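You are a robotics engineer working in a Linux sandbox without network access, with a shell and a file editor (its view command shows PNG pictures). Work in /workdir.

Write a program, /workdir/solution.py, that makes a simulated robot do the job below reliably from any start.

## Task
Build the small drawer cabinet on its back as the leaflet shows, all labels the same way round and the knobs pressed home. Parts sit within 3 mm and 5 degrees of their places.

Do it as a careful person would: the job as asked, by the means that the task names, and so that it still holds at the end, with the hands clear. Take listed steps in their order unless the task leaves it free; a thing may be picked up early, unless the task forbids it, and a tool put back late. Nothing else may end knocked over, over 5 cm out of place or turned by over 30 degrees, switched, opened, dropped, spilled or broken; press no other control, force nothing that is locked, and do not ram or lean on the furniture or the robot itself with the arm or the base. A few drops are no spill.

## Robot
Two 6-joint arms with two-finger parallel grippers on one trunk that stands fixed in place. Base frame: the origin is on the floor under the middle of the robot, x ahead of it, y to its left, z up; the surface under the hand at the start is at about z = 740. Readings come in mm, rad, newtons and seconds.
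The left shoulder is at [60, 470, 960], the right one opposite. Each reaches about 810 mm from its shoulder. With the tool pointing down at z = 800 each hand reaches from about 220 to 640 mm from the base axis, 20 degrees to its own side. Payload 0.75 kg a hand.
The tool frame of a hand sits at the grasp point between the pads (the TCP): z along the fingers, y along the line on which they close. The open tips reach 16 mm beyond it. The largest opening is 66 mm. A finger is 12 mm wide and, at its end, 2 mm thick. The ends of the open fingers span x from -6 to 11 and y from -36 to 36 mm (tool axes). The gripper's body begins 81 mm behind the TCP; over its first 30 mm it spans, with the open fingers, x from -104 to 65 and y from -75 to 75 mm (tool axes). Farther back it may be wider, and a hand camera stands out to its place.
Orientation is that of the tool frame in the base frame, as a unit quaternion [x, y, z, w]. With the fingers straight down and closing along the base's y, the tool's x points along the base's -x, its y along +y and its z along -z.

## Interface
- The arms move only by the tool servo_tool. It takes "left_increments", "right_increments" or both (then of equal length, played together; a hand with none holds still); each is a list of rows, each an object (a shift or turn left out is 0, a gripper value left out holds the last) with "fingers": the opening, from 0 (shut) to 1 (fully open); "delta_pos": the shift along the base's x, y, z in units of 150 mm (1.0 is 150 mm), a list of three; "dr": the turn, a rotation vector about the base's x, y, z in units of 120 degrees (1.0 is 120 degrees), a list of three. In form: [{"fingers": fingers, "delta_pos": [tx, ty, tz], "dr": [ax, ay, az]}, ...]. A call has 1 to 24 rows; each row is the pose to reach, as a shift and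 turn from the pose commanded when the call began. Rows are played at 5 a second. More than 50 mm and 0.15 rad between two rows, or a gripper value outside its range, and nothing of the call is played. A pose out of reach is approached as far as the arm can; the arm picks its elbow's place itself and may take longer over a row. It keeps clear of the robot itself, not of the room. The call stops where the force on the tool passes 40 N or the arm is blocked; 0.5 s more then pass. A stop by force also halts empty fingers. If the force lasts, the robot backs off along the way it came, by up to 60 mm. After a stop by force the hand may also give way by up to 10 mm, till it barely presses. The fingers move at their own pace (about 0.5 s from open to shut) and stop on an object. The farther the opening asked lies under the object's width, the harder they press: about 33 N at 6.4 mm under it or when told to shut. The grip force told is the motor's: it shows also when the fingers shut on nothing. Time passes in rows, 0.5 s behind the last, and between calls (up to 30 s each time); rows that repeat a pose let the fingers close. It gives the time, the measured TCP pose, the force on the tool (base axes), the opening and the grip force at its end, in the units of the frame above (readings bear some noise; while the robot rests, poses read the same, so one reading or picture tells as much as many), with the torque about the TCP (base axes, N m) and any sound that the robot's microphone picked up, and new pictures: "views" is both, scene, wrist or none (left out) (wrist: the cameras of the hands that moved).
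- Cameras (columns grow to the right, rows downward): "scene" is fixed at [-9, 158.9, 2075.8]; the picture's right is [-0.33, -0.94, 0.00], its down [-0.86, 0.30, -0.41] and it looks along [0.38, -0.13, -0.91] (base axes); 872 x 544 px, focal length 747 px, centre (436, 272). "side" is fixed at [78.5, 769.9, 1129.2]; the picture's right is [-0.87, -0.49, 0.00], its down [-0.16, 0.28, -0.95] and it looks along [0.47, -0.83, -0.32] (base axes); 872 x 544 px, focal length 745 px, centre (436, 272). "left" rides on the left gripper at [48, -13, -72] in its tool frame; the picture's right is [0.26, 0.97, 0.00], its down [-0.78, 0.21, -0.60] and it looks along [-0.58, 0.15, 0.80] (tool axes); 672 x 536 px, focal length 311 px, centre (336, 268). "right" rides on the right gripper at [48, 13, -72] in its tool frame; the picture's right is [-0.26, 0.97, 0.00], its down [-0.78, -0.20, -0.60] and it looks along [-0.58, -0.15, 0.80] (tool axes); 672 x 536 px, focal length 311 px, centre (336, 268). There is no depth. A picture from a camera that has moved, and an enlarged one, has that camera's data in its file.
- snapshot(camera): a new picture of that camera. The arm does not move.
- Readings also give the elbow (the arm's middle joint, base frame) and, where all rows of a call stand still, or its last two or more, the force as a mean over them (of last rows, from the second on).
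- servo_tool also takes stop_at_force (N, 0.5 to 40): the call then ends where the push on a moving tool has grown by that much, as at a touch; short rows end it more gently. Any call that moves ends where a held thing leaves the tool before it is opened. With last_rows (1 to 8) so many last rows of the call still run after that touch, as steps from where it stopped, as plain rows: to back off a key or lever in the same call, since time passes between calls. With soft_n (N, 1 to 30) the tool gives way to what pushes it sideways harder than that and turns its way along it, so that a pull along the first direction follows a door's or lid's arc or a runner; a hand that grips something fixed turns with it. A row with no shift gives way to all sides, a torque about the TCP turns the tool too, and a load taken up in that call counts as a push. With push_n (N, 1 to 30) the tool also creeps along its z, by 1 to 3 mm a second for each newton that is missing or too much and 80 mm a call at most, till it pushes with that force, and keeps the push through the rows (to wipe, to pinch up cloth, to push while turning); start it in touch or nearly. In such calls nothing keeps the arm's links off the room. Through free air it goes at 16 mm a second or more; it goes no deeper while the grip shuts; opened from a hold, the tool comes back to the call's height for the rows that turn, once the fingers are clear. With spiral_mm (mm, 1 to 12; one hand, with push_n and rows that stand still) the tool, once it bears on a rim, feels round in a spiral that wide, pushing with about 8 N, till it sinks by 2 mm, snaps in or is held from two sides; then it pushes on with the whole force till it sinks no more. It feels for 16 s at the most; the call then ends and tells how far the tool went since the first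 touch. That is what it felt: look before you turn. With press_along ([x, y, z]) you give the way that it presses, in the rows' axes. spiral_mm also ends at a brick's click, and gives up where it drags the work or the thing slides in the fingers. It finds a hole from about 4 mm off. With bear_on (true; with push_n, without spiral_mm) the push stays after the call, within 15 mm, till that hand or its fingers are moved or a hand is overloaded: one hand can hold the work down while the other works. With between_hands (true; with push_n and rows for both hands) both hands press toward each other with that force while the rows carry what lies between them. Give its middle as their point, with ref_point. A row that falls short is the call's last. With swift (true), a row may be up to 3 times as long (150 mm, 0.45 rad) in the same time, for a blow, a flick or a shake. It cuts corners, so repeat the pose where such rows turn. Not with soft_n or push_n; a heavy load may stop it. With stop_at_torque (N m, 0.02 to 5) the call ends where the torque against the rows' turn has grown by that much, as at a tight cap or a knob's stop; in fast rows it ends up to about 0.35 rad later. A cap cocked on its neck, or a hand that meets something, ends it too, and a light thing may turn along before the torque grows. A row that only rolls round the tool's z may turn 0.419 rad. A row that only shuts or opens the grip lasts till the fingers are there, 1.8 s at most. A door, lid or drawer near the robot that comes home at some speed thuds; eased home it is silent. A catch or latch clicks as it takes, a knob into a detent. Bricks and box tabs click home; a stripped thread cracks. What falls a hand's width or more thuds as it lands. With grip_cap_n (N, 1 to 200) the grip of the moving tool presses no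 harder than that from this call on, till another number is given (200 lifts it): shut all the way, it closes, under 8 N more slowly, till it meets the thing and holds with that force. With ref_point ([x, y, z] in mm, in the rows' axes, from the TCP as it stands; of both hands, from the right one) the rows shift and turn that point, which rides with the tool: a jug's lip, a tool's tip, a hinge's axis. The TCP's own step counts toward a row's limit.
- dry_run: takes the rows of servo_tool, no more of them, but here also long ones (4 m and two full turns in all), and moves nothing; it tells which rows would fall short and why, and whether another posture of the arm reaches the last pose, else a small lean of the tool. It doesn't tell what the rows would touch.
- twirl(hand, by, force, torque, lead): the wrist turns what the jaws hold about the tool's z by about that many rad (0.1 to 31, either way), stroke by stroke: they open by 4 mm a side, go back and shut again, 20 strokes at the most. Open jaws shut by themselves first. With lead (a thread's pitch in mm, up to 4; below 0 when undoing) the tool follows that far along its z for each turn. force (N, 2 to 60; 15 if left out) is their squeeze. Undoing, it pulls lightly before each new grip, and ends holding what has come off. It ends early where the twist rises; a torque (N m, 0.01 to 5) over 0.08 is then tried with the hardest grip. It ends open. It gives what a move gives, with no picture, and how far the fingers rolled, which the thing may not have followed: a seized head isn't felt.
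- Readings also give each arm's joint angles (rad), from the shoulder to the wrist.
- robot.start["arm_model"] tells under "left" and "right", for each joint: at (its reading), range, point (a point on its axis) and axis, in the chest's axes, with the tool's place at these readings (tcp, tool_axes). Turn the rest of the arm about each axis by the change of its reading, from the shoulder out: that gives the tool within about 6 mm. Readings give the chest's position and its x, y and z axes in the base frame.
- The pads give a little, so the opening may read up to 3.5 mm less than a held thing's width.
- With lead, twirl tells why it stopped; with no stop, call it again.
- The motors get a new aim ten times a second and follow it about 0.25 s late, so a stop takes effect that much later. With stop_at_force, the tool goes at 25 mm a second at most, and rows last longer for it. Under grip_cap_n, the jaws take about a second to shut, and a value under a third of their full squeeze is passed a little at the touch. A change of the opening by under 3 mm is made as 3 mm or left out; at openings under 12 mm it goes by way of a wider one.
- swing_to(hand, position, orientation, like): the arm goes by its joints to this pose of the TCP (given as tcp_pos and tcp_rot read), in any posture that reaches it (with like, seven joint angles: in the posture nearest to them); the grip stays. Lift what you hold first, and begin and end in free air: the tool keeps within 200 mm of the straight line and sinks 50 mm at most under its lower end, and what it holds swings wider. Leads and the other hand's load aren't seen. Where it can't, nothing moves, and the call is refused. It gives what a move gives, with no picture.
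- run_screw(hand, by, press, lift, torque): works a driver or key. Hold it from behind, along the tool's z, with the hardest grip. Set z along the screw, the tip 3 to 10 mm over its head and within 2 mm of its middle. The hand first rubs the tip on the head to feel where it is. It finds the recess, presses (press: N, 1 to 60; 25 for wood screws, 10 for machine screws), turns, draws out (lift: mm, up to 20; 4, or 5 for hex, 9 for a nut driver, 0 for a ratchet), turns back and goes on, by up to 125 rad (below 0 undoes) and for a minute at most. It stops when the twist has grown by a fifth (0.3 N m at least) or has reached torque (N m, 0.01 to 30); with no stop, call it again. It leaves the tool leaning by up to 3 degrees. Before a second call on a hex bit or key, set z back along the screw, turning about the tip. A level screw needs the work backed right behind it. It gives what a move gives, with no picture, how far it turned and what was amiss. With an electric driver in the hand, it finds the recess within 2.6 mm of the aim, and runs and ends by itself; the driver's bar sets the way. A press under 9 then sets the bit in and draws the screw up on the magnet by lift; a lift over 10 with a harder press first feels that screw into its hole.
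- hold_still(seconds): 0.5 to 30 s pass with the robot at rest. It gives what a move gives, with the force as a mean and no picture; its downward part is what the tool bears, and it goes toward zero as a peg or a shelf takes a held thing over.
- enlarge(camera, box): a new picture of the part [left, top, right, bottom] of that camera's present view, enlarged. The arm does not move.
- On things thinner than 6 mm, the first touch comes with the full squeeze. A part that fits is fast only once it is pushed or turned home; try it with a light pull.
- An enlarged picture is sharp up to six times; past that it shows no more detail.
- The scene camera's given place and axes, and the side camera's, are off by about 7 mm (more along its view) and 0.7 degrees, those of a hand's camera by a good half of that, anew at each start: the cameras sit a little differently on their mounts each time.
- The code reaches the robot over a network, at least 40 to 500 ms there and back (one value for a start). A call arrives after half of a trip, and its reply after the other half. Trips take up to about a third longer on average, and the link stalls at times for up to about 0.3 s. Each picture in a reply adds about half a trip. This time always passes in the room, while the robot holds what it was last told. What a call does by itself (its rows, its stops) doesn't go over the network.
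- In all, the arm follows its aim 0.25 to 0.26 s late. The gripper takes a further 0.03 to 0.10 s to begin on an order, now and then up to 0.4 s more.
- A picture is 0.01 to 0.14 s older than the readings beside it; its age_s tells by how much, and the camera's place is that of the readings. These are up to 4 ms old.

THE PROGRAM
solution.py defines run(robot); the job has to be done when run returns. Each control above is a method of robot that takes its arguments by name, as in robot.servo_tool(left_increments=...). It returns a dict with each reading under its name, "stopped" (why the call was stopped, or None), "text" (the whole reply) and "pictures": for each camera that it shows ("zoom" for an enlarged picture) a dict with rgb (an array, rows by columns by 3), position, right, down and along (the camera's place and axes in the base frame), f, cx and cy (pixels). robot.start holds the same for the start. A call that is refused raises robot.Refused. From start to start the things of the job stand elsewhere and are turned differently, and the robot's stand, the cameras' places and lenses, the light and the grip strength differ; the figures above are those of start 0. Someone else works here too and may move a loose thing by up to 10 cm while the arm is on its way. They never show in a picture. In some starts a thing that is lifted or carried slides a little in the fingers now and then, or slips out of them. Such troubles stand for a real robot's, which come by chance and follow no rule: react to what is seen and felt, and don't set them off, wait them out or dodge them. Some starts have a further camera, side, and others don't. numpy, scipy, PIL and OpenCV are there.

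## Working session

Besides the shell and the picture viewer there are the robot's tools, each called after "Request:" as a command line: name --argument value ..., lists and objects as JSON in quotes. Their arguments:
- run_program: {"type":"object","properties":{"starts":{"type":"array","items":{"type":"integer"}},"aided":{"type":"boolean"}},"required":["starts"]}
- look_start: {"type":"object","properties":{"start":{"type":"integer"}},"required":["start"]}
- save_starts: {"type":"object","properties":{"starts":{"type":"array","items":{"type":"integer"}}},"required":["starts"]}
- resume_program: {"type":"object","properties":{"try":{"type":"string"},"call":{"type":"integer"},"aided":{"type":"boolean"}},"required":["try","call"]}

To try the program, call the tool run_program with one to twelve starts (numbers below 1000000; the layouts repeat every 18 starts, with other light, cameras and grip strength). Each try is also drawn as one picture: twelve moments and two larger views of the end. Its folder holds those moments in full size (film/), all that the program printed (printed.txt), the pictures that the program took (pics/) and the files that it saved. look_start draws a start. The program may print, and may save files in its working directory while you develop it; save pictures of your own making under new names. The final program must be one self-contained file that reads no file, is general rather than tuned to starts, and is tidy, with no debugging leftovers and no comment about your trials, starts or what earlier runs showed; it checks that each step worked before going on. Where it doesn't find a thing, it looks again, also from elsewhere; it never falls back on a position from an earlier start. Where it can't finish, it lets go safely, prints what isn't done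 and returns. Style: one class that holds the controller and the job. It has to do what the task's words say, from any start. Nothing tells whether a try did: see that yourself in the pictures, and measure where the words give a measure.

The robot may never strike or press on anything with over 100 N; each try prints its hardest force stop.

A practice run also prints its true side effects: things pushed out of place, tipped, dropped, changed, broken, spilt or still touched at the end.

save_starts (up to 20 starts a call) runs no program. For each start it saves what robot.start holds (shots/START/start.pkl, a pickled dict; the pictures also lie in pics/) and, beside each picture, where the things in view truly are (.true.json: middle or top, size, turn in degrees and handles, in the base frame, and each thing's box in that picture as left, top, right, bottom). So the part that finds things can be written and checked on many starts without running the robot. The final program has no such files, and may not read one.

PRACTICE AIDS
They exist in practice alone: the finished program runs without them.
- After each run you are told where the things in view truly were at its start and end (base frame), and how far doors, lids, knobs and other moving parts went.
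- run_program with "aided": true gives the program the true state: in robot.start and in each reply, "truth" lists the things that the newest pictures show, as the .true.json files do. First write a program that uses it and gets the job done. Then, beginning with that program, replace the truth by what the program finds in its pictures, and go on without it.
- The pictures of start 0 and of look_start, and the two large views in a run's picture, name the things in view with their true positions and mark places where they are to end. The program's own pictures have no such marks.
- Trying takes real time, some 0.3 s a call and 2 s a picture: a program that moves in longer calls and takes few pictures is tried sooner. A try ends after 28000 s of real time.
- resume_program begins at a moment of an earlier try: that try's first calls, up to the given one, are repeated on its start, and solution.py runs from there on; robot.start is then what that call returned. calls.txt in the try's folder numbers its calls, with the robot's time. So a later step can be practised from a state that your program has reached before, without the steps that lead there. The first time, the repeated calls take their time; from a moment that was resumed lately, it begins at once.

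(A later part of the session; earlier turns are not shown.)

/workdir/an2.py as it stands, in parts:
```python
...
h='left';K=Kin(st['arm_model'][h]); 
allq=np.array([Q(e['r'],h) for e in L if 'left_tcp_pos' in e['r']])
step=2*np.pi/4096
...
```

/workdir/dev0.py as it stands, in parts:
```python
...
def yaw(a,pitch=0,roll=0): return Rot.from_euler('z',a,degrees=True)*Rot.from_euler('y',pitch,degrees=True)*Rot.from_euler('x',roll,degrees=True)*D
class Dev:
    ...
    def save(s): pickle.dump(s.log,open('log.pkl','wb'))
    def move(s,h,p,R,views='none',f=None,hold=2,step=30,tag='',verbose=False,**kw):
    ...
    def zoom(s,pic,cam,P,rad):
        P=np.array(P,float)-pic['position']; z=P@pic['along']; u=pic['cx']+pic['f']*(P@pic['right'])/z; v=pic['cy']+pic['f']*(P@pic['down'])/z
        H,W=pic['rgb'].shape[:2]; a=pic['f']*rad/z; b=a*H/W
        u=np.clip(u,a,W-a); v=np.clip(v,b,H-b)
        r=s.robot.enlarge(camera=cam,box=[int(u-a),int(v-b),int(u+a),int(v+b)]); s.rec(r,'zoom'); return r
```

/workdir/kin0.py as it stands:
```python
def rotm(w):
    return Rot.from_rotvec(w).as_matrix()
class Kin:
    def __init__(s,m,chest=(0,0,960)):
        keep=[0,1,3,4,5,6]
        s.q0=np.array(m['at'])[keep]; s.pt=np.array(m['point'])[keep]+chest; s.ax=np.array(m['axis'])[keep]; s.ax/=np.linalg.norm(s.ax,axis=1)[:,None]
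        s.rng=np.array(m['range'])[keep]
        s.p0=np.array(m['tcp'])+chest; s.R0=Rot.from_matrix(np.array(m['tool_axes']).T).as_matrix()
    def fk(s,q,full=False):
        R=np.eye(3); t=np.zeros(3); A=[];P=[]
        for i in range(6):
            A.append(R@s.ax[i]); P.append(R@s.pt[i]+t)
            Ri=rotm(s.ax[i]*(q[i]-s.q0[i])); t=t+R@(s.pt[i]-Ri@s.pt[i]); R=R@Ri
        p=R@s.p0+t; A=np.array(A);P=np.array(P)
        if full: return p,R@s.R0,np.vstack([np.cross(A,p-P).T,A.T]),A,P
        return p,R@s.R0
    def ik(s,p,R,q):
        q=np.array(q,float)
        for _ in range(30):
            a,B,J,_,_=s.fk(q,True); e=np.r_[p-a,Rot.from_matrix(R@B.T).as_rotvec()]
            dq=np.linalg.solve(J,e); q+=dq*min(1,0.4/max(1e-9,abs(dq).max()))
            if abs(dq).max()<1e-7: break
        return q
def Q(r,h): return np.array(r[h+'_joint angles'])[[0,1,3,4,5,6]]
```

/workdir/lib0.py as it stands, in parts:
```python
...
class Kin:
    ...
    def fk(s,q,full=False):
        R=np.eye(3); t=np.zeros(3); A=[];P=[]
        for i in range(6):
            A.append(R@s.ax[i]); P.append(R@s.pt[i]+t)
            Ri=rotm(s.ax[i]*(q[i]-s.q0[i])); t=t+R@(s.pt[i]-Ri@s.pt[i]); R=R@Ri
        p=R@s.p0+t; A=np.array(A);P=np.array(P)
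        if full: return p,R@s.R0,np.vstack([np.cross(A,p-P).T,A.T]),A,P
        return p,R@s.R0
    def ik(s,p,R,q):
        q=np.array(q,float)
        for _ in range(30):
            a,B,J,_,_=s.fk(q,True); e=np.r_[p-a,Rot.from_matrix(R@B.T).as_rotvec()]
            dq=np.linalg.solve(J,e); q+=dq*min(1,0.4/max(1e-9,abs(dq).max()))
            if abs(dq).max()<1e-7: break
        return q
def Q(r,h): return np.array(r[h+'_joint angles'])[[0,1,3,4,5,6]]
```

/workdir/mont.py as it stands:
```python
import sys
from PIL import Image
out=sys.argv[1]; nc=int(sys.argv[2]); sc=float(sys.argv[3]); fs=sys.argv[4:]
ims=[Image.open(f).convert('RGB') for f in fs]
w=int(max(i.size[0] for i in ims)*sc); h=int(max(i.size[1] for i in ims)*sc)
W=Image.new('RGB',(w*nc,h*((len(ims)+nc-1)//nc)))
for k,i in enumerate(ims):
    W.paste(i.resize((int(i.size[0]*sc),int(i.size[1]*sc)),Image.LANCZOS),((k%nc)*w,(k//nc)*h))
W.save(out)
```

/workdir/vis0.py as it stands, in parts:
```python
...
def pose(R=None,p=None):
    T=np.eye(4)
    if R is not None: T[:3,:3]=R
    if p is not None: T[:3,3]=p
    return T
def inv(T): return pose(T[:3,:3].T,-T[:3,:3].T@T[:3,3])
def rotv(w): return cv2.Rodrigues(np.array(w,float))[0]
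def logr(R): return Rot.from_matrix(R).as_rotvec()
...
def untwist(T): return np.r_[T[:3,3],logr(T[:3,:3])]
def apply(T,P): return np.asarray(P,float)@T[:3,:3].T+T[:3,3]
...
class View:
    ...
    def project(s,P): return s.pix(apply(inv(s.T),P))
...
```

View /workdir/v/a.png

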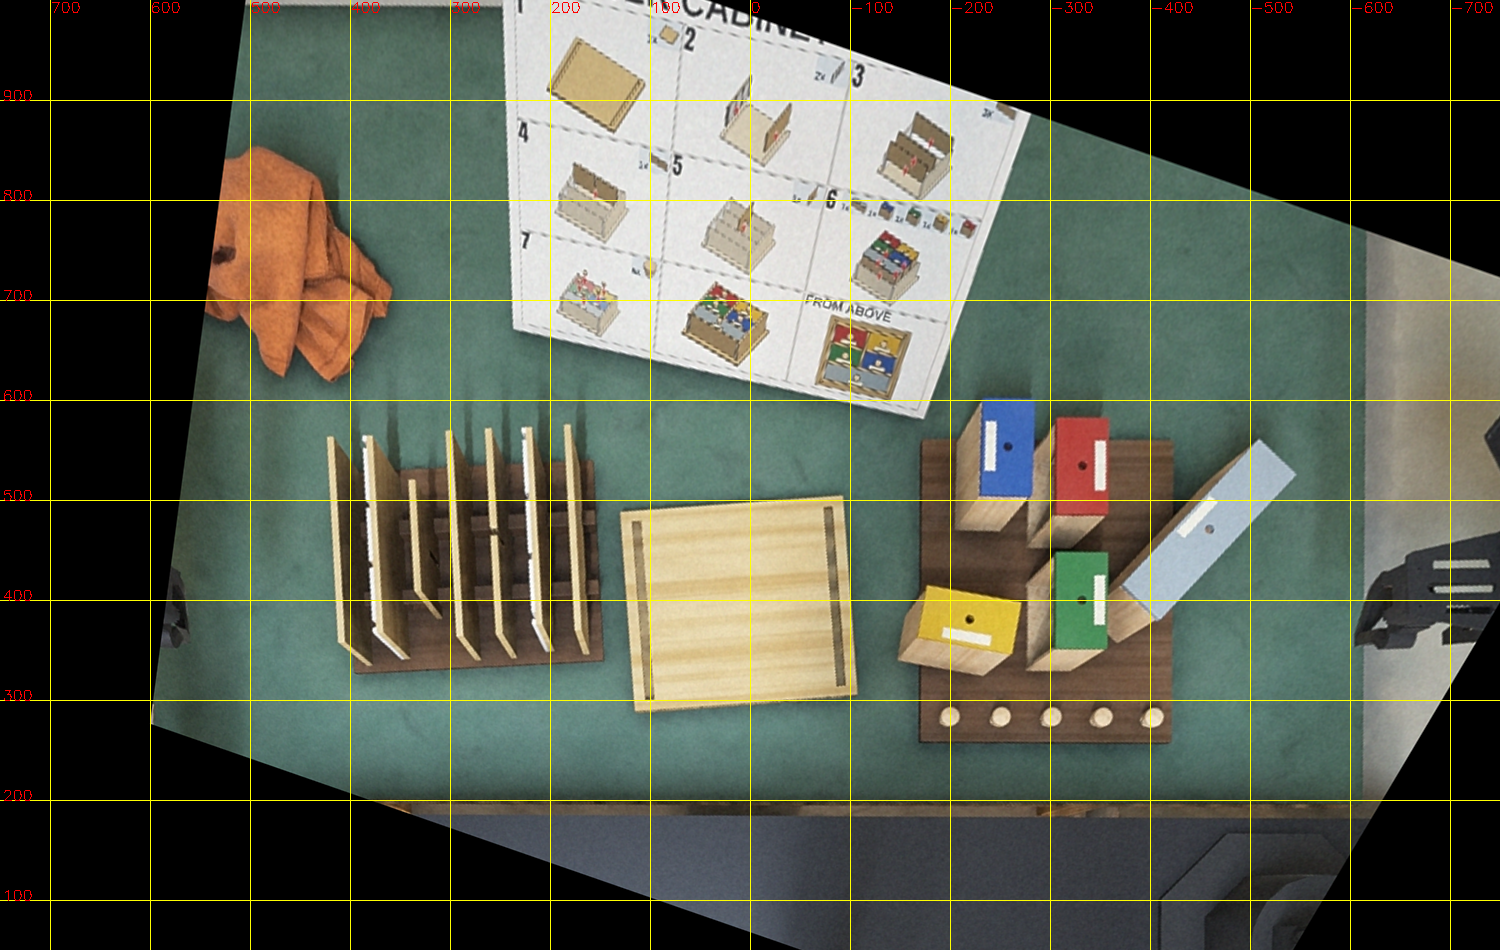

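```bash
cd /workdir
cat dev0.py kin0.py > solution.py; cat >> solution.py <<'EOF'
def run(robot):
    d=Dev(robot)
    pickle.dump({k:v for k,v in robot.start.items() if k!='pictures'},open('start.pkl','wb'))
    d.move('right',[300,-480,1000],D)
    p=robot.start['pictures']['side']; P=np.array([400,150,1000.]); v=P-p['position']; az=np.degrees(np.arctan2(v[1],v[0]))
    for a,f in ((az,1),(az+90,1),(az+90,0),(az,0)):
        d.move('left',P,yaw(a),f=f,hold=4)
        d.zoom(p,'side',P+[0,0,100],200)
    d.move('left',[300,480,1000],D)
    for P,R in (([330,-240,880],yaw(0)),([430,-120,860],yaw(-80,-20)),([330,-150,820],yaw(-45,-30)),([450,-280,900],yaw(40,10))):
        d.move('right',[P[0],P[1],920],R); r=d.move('right',P,R,views='wrist'); p=r['pictures']['right']
        d.zoom(p,'right',[[338,-250,764],[553,-218,800],[338,-250,760],[429,-301,840]][len([e for e in d.log if e['tag']=='zoom'])-4],[25,75,30,60][len([e for e in d.log if e['tag']=='zoom'])-4])
        d.move('right',[P[0],P[1],920],R)
    d.move('right',[300,-480,1000],D)
    p=robot.start['pictures']['side']
    d.zoom(p,'side',[553,-218,796],90); d.zoom(p,'side',[328,-68,748],60)
    d.save()
EOF
```

```text
(no output)
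```

Request:
run_program --starts '[0]'

```text
start 0: the program ran to its end; ended at 58 s after 29 calls; force stops 0; side effects: none; picture: runs/009_start0/film.png
truly, at the start (base frame, mm): grooved back board middle [500.0, -9.0, 746.0], turned -81.0 degrees; housed side panel middle [470.0, 347.0, 796.0], turned 0.0 degrees; housed side panel middle [470.0, 203.0, 796.0], turned 0.0 degrees; slotted panel middle [470.0, 239.0, 792.0], turned 0.0 degrees; short upright middle [470.0, 311.0, 792.0], turned 0.0 degrees; plain panel middle [470.0, 383.0, 792.0], turned 0.0 degrees; plain panel middle [470.0, 275.0, 792.0], turned 0.0 degrees; plain panel middle [470.0, 167.0, 792.0], turned 0.0 degrees; red drawer box middle [551.0, -303.0, 796.0], turned -1.0 degrees; yellow drawer box middle [431.0, -216.0, 796.0], turned 179.0 degrees; green drawer box middle [429.0, -301.0, 796.0], turned -1.0 degrees; blue drawer box middle [553.0, -218.0, 796.0], turned -1.0 degrees; wide drawer box middle [540.0, -413.0, 796.0], turned 173.0 degrees; wooden knob middle [328.0, -68.0, 748.0], turned 19.0 degrees; wooden knob middle [338.0, -250.0, 758.0], turned 89.0 degrees; wooden knob middle [337.0, -300.0, 758.0], turned 89.0 degrees
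truly, at the end (base frame, mm): grooved back board middle [500.0, -9.0, 746.0], turned -81.0 degrees; housed side panel middle [470.0, 347.0, 796.0], turned 0.0 degrees; housed side panel middle [470.0, 203.0, 796.0], turned 0.0 degrees; slotted panel middle [470.0, 239.0, 792.0], turned 0.0 degrees; short upright middle [470.0, 311.0, 792.0], turned 0.0 degrees; plain panel middle [470.0, 383.0, 792.0], turned 0.0 degrees; plain panel middle [470.0, 275.0, 792.0], turned 0.0 degrees; plain panel middle [470.0, 167.0, 792.0], turned 0.0 degrees; red drawer box middle [551.0, -303.0, 796.0], turned -1.0 degrees; yellow drawer box middle [431.0, -216.0, 796.0], turned 179.0 degrees; green drawer box middle [429.0, -301.0, 796.0], turned -1.0 degrees; blue drawer box middle [553.0, -218.0, 796.0], turned -1.0 degrees; wide drawer box middle [540.0, -413.0, 796.0], turned 173.0 degrees; wooden knob middle [328.0, -68.0, 748.0], turned 19.0 degrees; wooden knob middle [338.0, -250.0, 758.0], turned 89.0 degrees; wooden knob middle [337.0, -300.0, 758.0], turned 89.0 degrees
```

```bash
cd /workdir; cat > an10.py <<'EOF'
from vis1 import *
import json,glob
R=sorted(glob.glob('runs/*_start0'))[-1]+'/'; print(R)
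L=pickle.load(open(R+'log.pkl','rb'))
fs=sorted(glob.glob(R+'pics/*zoom.png')); zi=[i for i,e in enumerate(L) if e['tag']=='zoom']
ims=[]
for k in range(4):
    v=View(json.load(open(fs[k][:-3]+'json')),cv2.imread(fs[k])[...,::-1]); r=L[zi[k]-1]['r']
    T=pose(Rot.from_quat(r['left_tcp_rot']).as_matrix(),r['left_tcp_pos'])
    a=np.arange(-140,100,.5); z=np.arange(-230,40,.5); A,Z=np.meshgrid(a,z)
    P=np.stack([A,0*A,Z] if k in(1,2) else [0*A,A+20,Z],-1); uv=v.project(apply(T,P)).astype(np.float32)
    im=(255*(cv2.remap(v.rgb.copy(),uv[...,0],uv[...,1],cv2.INTER_LINEAR)/255.)**.6).astype(np.uint8)
    for g in range(-120,100,20):
        x=int((g-(0 if k in(1,2) else 20)+140)*2); cv2.line(im,(x,0),(x,540),(255,255,0),1); cv2.putText(im,str(g),(x-12,535),0,.35,(255,0,0))
    for g in range(-220,40,20): cv2.line(im,(0,(g+230)*2),(480,(g+230)*2),(255,255,0),1); cv2.putText(im,str(g),(0,(g+230)*2),0,.35,(255,0,0))
    ims.append(im)
save('v/a.png',ims,4)
import os; os.system('python3 mont.py v/b.png 3 0.75 '+' '.join(fs[4:]))
EOF
python3 an10.py
```

```text
runs/009_start0/
```

View /workdir/v/a.png

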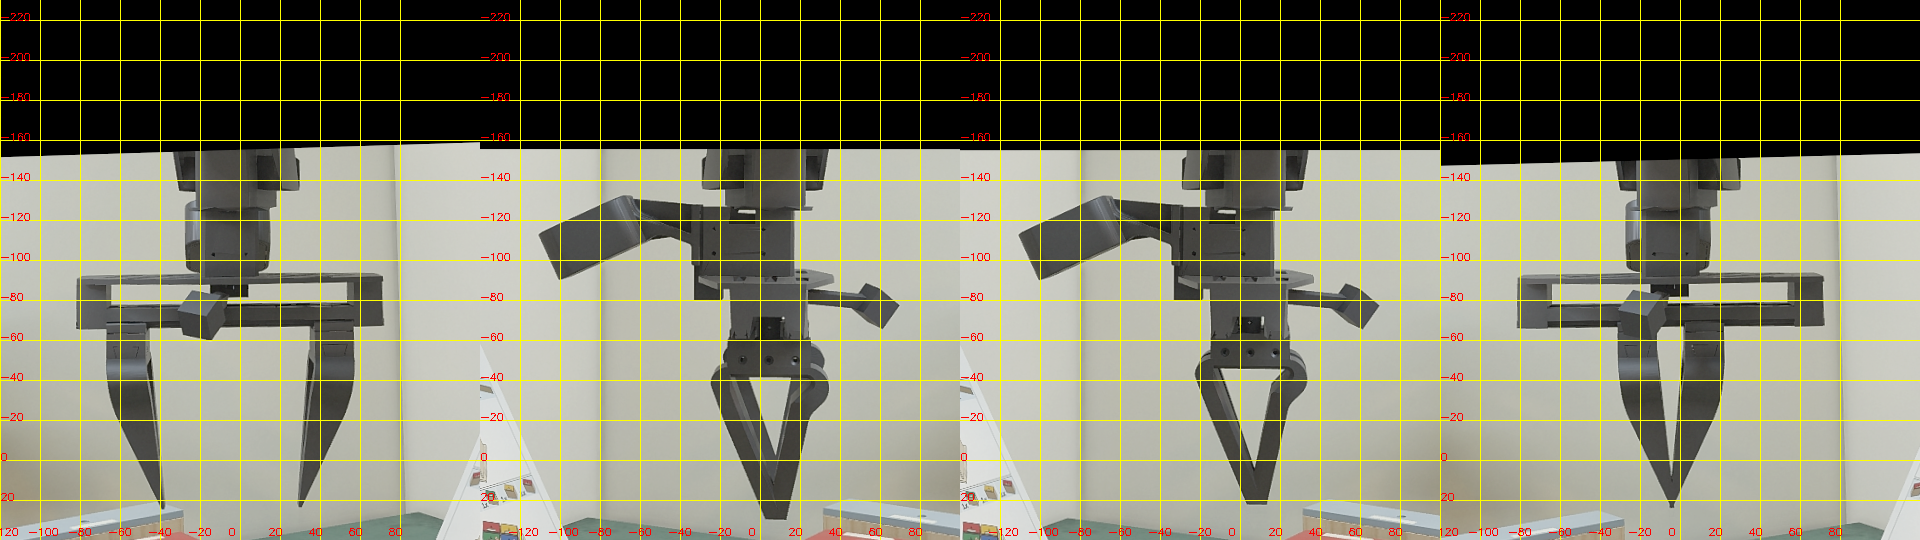

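View /workdir/v/b.png

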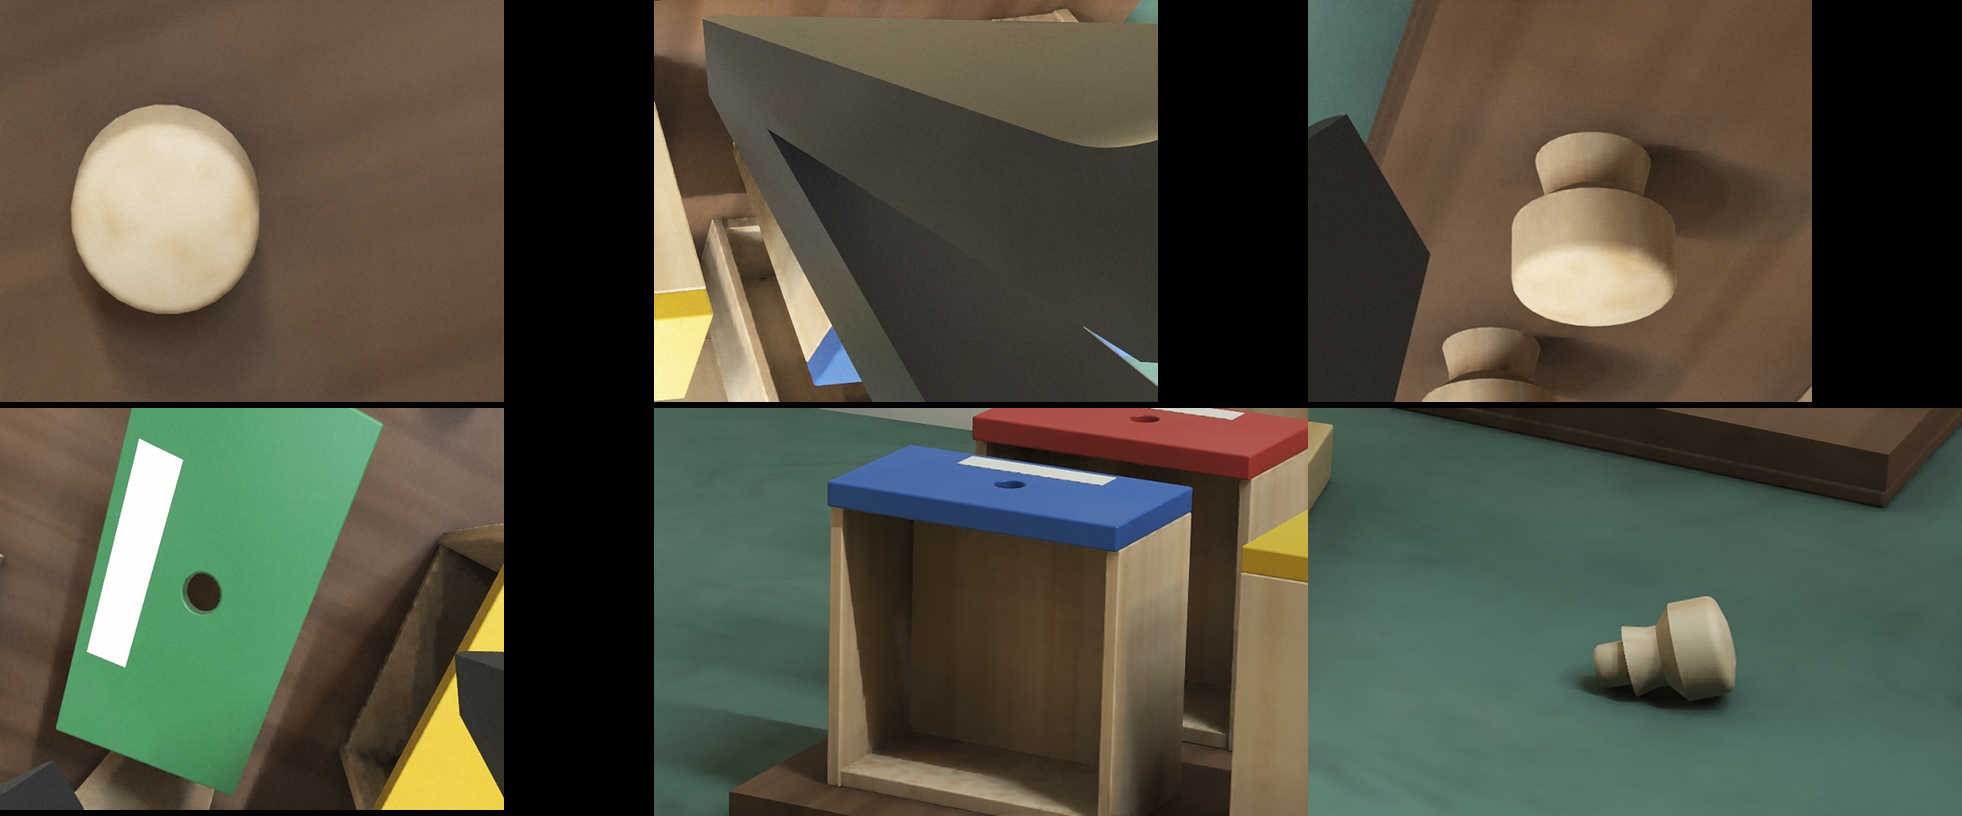

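```bash
cd /workdir
cat > an11.py <<'EOF'
from vis1 import *
from lib0 import Kin,Q
np.set_printoptions(linewidth=220,suppress=True,precision=1)
for R in('runs/007_start11/','runs/008_start3/','runs/009_start0/'):
  L=pickle.load(open(R+'log.pkl','rb')); st=pickle.load(open(R+'start.pkl','rb'))
  for h in('left','right'):
    K=Kin(st['arm_model'][h]); prev=None; E=[];S=[];G=[];TA=[]
    for e in L:
        r=e['r']
        if h+'_tcp_pos' not in r: continue
        q=Q(r,h); qc=K.ik(e['cmd'][h][0],Rot.from_quat(e['cmd'][h][1]).as_matrix(),q)
        T=Rot.from_quat(e['cmd'][h][1]).as_matrix()
        if prev is not None and abs(qc-prev[0]).max()>0.05:
            qb=K.ik(e['cmd'][h][0]+0.05*(prev[1]-e['cmd'][h][0]),rotv(0.05*logr(prev[2]@T.T))@T,q)
            p,Rm,J,A,P=K.fk(q,True)
            qq=K.ik(np.array(r[h+'_tcp_pos']),Rot.from_quat(r[h+'_tcp_rot']).as_matrix(),q)
            E.append((qc-q)*1000); S.append(np.where(abs(qc-qb)>0.002,np.sign(qc-qb),0)); G.append(np.linalg.norm(p[:2]-P[1,:2])); TA.append(J.T@np.r_[np.array(r[h+'_contact_force'])/1000,r[h+'_torque']])
        prev=(qc,e['cmd'][h][0],T)
    if len(E)<8: continue
    E=np.array(E);S=np.array(S);TA=np.array(TA); print(R,h,len(E))
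    for j in range(6):
        m=S[:,j]!=0; A=np.c_[S[m,j],np.ones(m.sum())]; x=np.linalg.lstsq(A,E[m,j],rcond=None)[0]
        print('  j',j,'D,sag',x,'res',np.std(E[m,j]-A@x).round(1),'pos',np.sort(E[S[:,j]>0,j]).round().astype(int)[::2],'neg',np.sort(E[S[:,j]<0,j]).round().astype(int)[::2])
rows=pickle.load(open('rows.pkl','rb'))
X=np.array([untwist(inv(r['Tt'])@r['told']@inv(inv(rows[0]['Tt'])@rows[0]['told'])) for r in rows if r['h']=='left']); print((X.std(0)*[1,1,1,1000,1000,1000]).round(3).tolist())
EOF
python3 an11.py
```

```text
runs/007_start11/ left 32
  j 0 D,sag [-1.3  1.6] res 5.9 pos [-8 -5 -4 -1  0  0  1  7 13] neg [-11  -3   0   5   8   9  11]
  j 1 D,sag [13.2  0. ] res 8.7 pos [-5 10 11 13 14 15 18 19 21] neg [-44 -16 -13 -13 -11  -3]
  j 2 D,sag [13.4  5. ] res 12.3 pos [-2  4 11 18 25 28 52] neg [-30 -20 -16 -10  -9  -9  -5  -1   2]
  j 3 D,sag [ 3.6 -5. ] res 12.7 pos [-21 -15  -3   6   8  23] neg [-29 -26 -17 -10  -6  -3   1   3  12]
  j 4 D,sag [  8.1 -11.4] res 13.7 pos [-35 -10  -6  -6  -3   1   3   5  15] neg [-48 -38 -27 -12 -10  -3   0]
  j 5 D,sag [-1.1  1.6] res 8.4 pos [-18  -7  -3   0   1   3   5  13] neg [-15  -7  -3   1   3   5  13  15]
runs/008_start3/ left 26
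  j 0 D,sag [-0.3  5.2] res 4.5 pos [ 0  2  3  8 14] neg [-3  2  4  6  9 11]
  j 1 D,sag [10.5  1.3] res 8.8 pos [-12   0  11  15  17  18  20  27] neg [-18 -10  -8  -6  -4]
  j 2 D,sag [10.3 -7.1] res 14.0 pos [-8 -4  5  6 16] neg [-46 -26 -25 -22 -20 -16   5]
  j 3 D,sag [  2.8 -11.6] res 8.9 pos [-23 -14  -8  -6   6] neg [-22 -22 -20 -18  -5   3]
  j 4 D,sag [ 2.6 -7.3] res 16.3 pos [-40 -31 -13   0   5   9  10  22] neg [-30 -20 -10  -1   8]
  j 5 D,sag [-0.8  6.5] res 7.0 pos [-14   2   4   5   8  11  13] neg [-1  1  4  5 14 15]
runs/008_start3/ right 25
  j 0 D,sag [-2.5  3. ] res 3.9 pos [-4 -3 -2 -2  2  8] neg [ 0  0  4  6  7  9 11]
  j 1 D,sag [ 9.9 -7.3] res 7.6 pos [-13  -4   1   3   3   5   5  13] neg [-27 -22 -17  -9]
  j 2 D,sag [ 8.7 -4.7] res 9.3 pos [-6 -2  1 18] neg [-37 -23 -17 -14 -13  -9  -9  -3]
  j 3 D,sag [-0.1 -3.3] res 10.8 pos [-19 -10 -10  -1  13] neg [-19 -14   2   5  12]
  j 4 D,sag [ 4.8 -1.7] res 7.8 pos [-17  -4  -2   0   4   7   8  12  20] neg [-18  -9  -5   0]
  j 5 D,sag [-0.4  5.9] res 7.7 pos [ 0  1  2  3  4 17] neg [-6  0  2  4 20 21]
runs/009_start0/ right 13
  j 0 D,sag [-3.1  0.2] res 2.3 pos [-6] neg [3]
  j 1 D,sag [ 7.3 -5.3] res 11.3 pos [-13  -1  17] neg [-22  -9]
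  j 2 D,sag [5.8 4.4] res 15.2 pos [-4 13] neg [-19 -10  16]
  j 3 D,sag [-10.2  -0. ] res 1.0 pos [-12] neg [10 11]
  j 4 D,sag [ 2.3 -7.9] res 9.9 pos [-24 -10   1   9] neg [-27  -8  -5]
  j 5 D,sag [0.9 2.1] res 5.8 pos [-4 12] neg [-5  1  7]
[0.208, 0.297, 0.2, 0.906, 0.918, 0.822]
```

```bash
cd /workdir && ls && cat dev0.py && cat kin0.py
```

```text
an1.py
an10.py
an11.py
an1b.py
an2.py
an3.py
an4.py
an5.py
an6.py
an7.py
an8.py
an9.py
dev0.py
kin0.py
lib0.py
mont.py
pics
rows.pkl
runs
shots
solution.py
start0
v
vis0.py
vis1.py
import numpy as np, json, time, pickle
from scipy.spatial.transform import Rotation as Rot
D=Rot.from_quat([0,1,0,0])
def yaw(a,pitch=0,roll=0): return Rot.from_euler('z',a,degrees=True)*Rot.from_euler('y',pitch,degrees=True)*Rot.from_euler('x',roll,degrees=True)*D
class Dev:
    def __init__(s,robot):
        s.robot=robot; st=robot.start; s.last=st
        s.cmd={h:(np.array(st[h+'_tcp_pos']),Rot.from_quat(st[h+'_tcp_rot'])) for h in ('left','right')}
        s.log=[]
    def rec(s,r,tag=''):
        s.last=r if 'left_tcp_pos' in r else s.last
        s.log.append(dict(tag=tag,cmd={h:(c[0].copy(),c[1].as_quat()) for h,c in s.cmd.items()},r={k:v for k,v in r.items() if k not in('pictures','arm_model')},
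            pics={k:{a:b for a,b in p.items() if a!='rgb'} for k,p in r.get('pictures',{}).items()}))
    def save(s): pickle.dump(s.log,open('log.pkl','wb'))
    def move(s,h,p,R,views='none',f=None,hold=2,step=30,tag='',verbose=False,**kw):
        p=np.array(p,float)
        p0,R0=s.cmd[h]; d=p-p0; w=(R*R0.inv()).as_rotvec()
        n=int(max(1,np.ceil(np.linalg.norm(d)/step),np.ceil(np.linalg.norm(w)/0.14)))
        if n+hold>24:
            s.move(h,p0+d/2,Rot.from_rotvec(w/2)*R0,hold=0,step=step,tag='via')
            return s.move(h,p,R,views,f,hold,step,tag,verbose,**kw)
        rows=[dict(delta_pos=list(d*min(i,n)/n/150),dr=list(w*min(i,n)/n/np.radians(120))) for i in range(1,n+1+hold)]
        if f is not None:
            for r in rows: r['fingers']=f
        r=s.robot.servo_tool(**{h+'_increments':rows},views=views,**kw)
        s.cmd[h]=(p,R); s.rec(r,tag)
        e=(Rot.from_quat(r[h+'_tcp_rot'])*R.inv()).as_rotvec()
        if verbose or r['stopped']: print(h,'err',np.round(np.array(r[h+'_tcp_pos'])-p,1),np.degrees(e).round(2),r[h+'_contact_force'],r['stopped'],r['clock'])
        return r
    def zoom(s,pic,cam,P,rad):
        P=np.array(P,float)-pic['position']; z=P@pic['along']; u=pic['cx']+pic['f']*(P@pic['right'])/z; v=pic['cy']+pic['f']*(P@pic['down'])/z
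        H,W=pic['rgb'].shape[:2]; a=pic['f']*rad/z; b=a*H/W
        u=np.clip(u,a,W-a); v=np.clip(v,b,H-b)
        r=s.robot.enlarge(camera=cam,box=[int(u-a),int(v-b),int(u+a),int(v+b)]); s.rec(r,'zoom'); return r
def rotm(w):
    return Rot.from_rotvec(w).as_matrix()
class Kin:
    def __init__(s,m,chest=(0,0,960)):
        keep=[0,1,3,4,5,6]
        s.q0=np.array(m['at'])[keep]; s.pt=np.array(m['point'])[keep]+chest; s.ax=np.array(m['axis'])[keep]; s.ax/=np.linalg.norm(s.ax,axis=1)[:,None]
        s.rng=np.array(m['range'])[keep]
        s.p0=np.array(m['tcp'])+chest; s.R0=Rot.from_matrix(np.array(m['tool_axes']).T).as_matrix()
    def fk(s,q,full=False):
        R=np.eye(3); t=np.zeros(3); A=[];P=[]
        for i in range(6):
            A.append(R@s.ax[i]); P.append(R@s.pt[i]+t)
            Ri=rotm(s.ax[i]*(q[i]-s.q0[i])); t=t+R@(s.pt[i]-Ri@s.pt[i]); R=R@Ri
        p=R@s.p0+t; A=np.array(A);P=np.array(P)
        if full: return p,R@s.R0,np.vstack([np.cross(A,p-P).T,A.T]),A,P
        return p,R@s.R0
    def ik(s,p,R,q):
        q=np.array(q,float)
        for _ in range(30):
            a,B,J,_,_=s.fk(q,True); e=np.r_[p-a,Rot.from_matrix(R@B.T).as_rotvec()]
            dq=np.linalg.solve(J,e); q+=dq*min(1,0.4/max(1e-9,abs(dq).max()))
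            if abs(dq).max()<1e-7: break
        return q
def Q(r,h): return np.array(r[h+'_joint angles'])[[0,1,3,4,5,6]]
```

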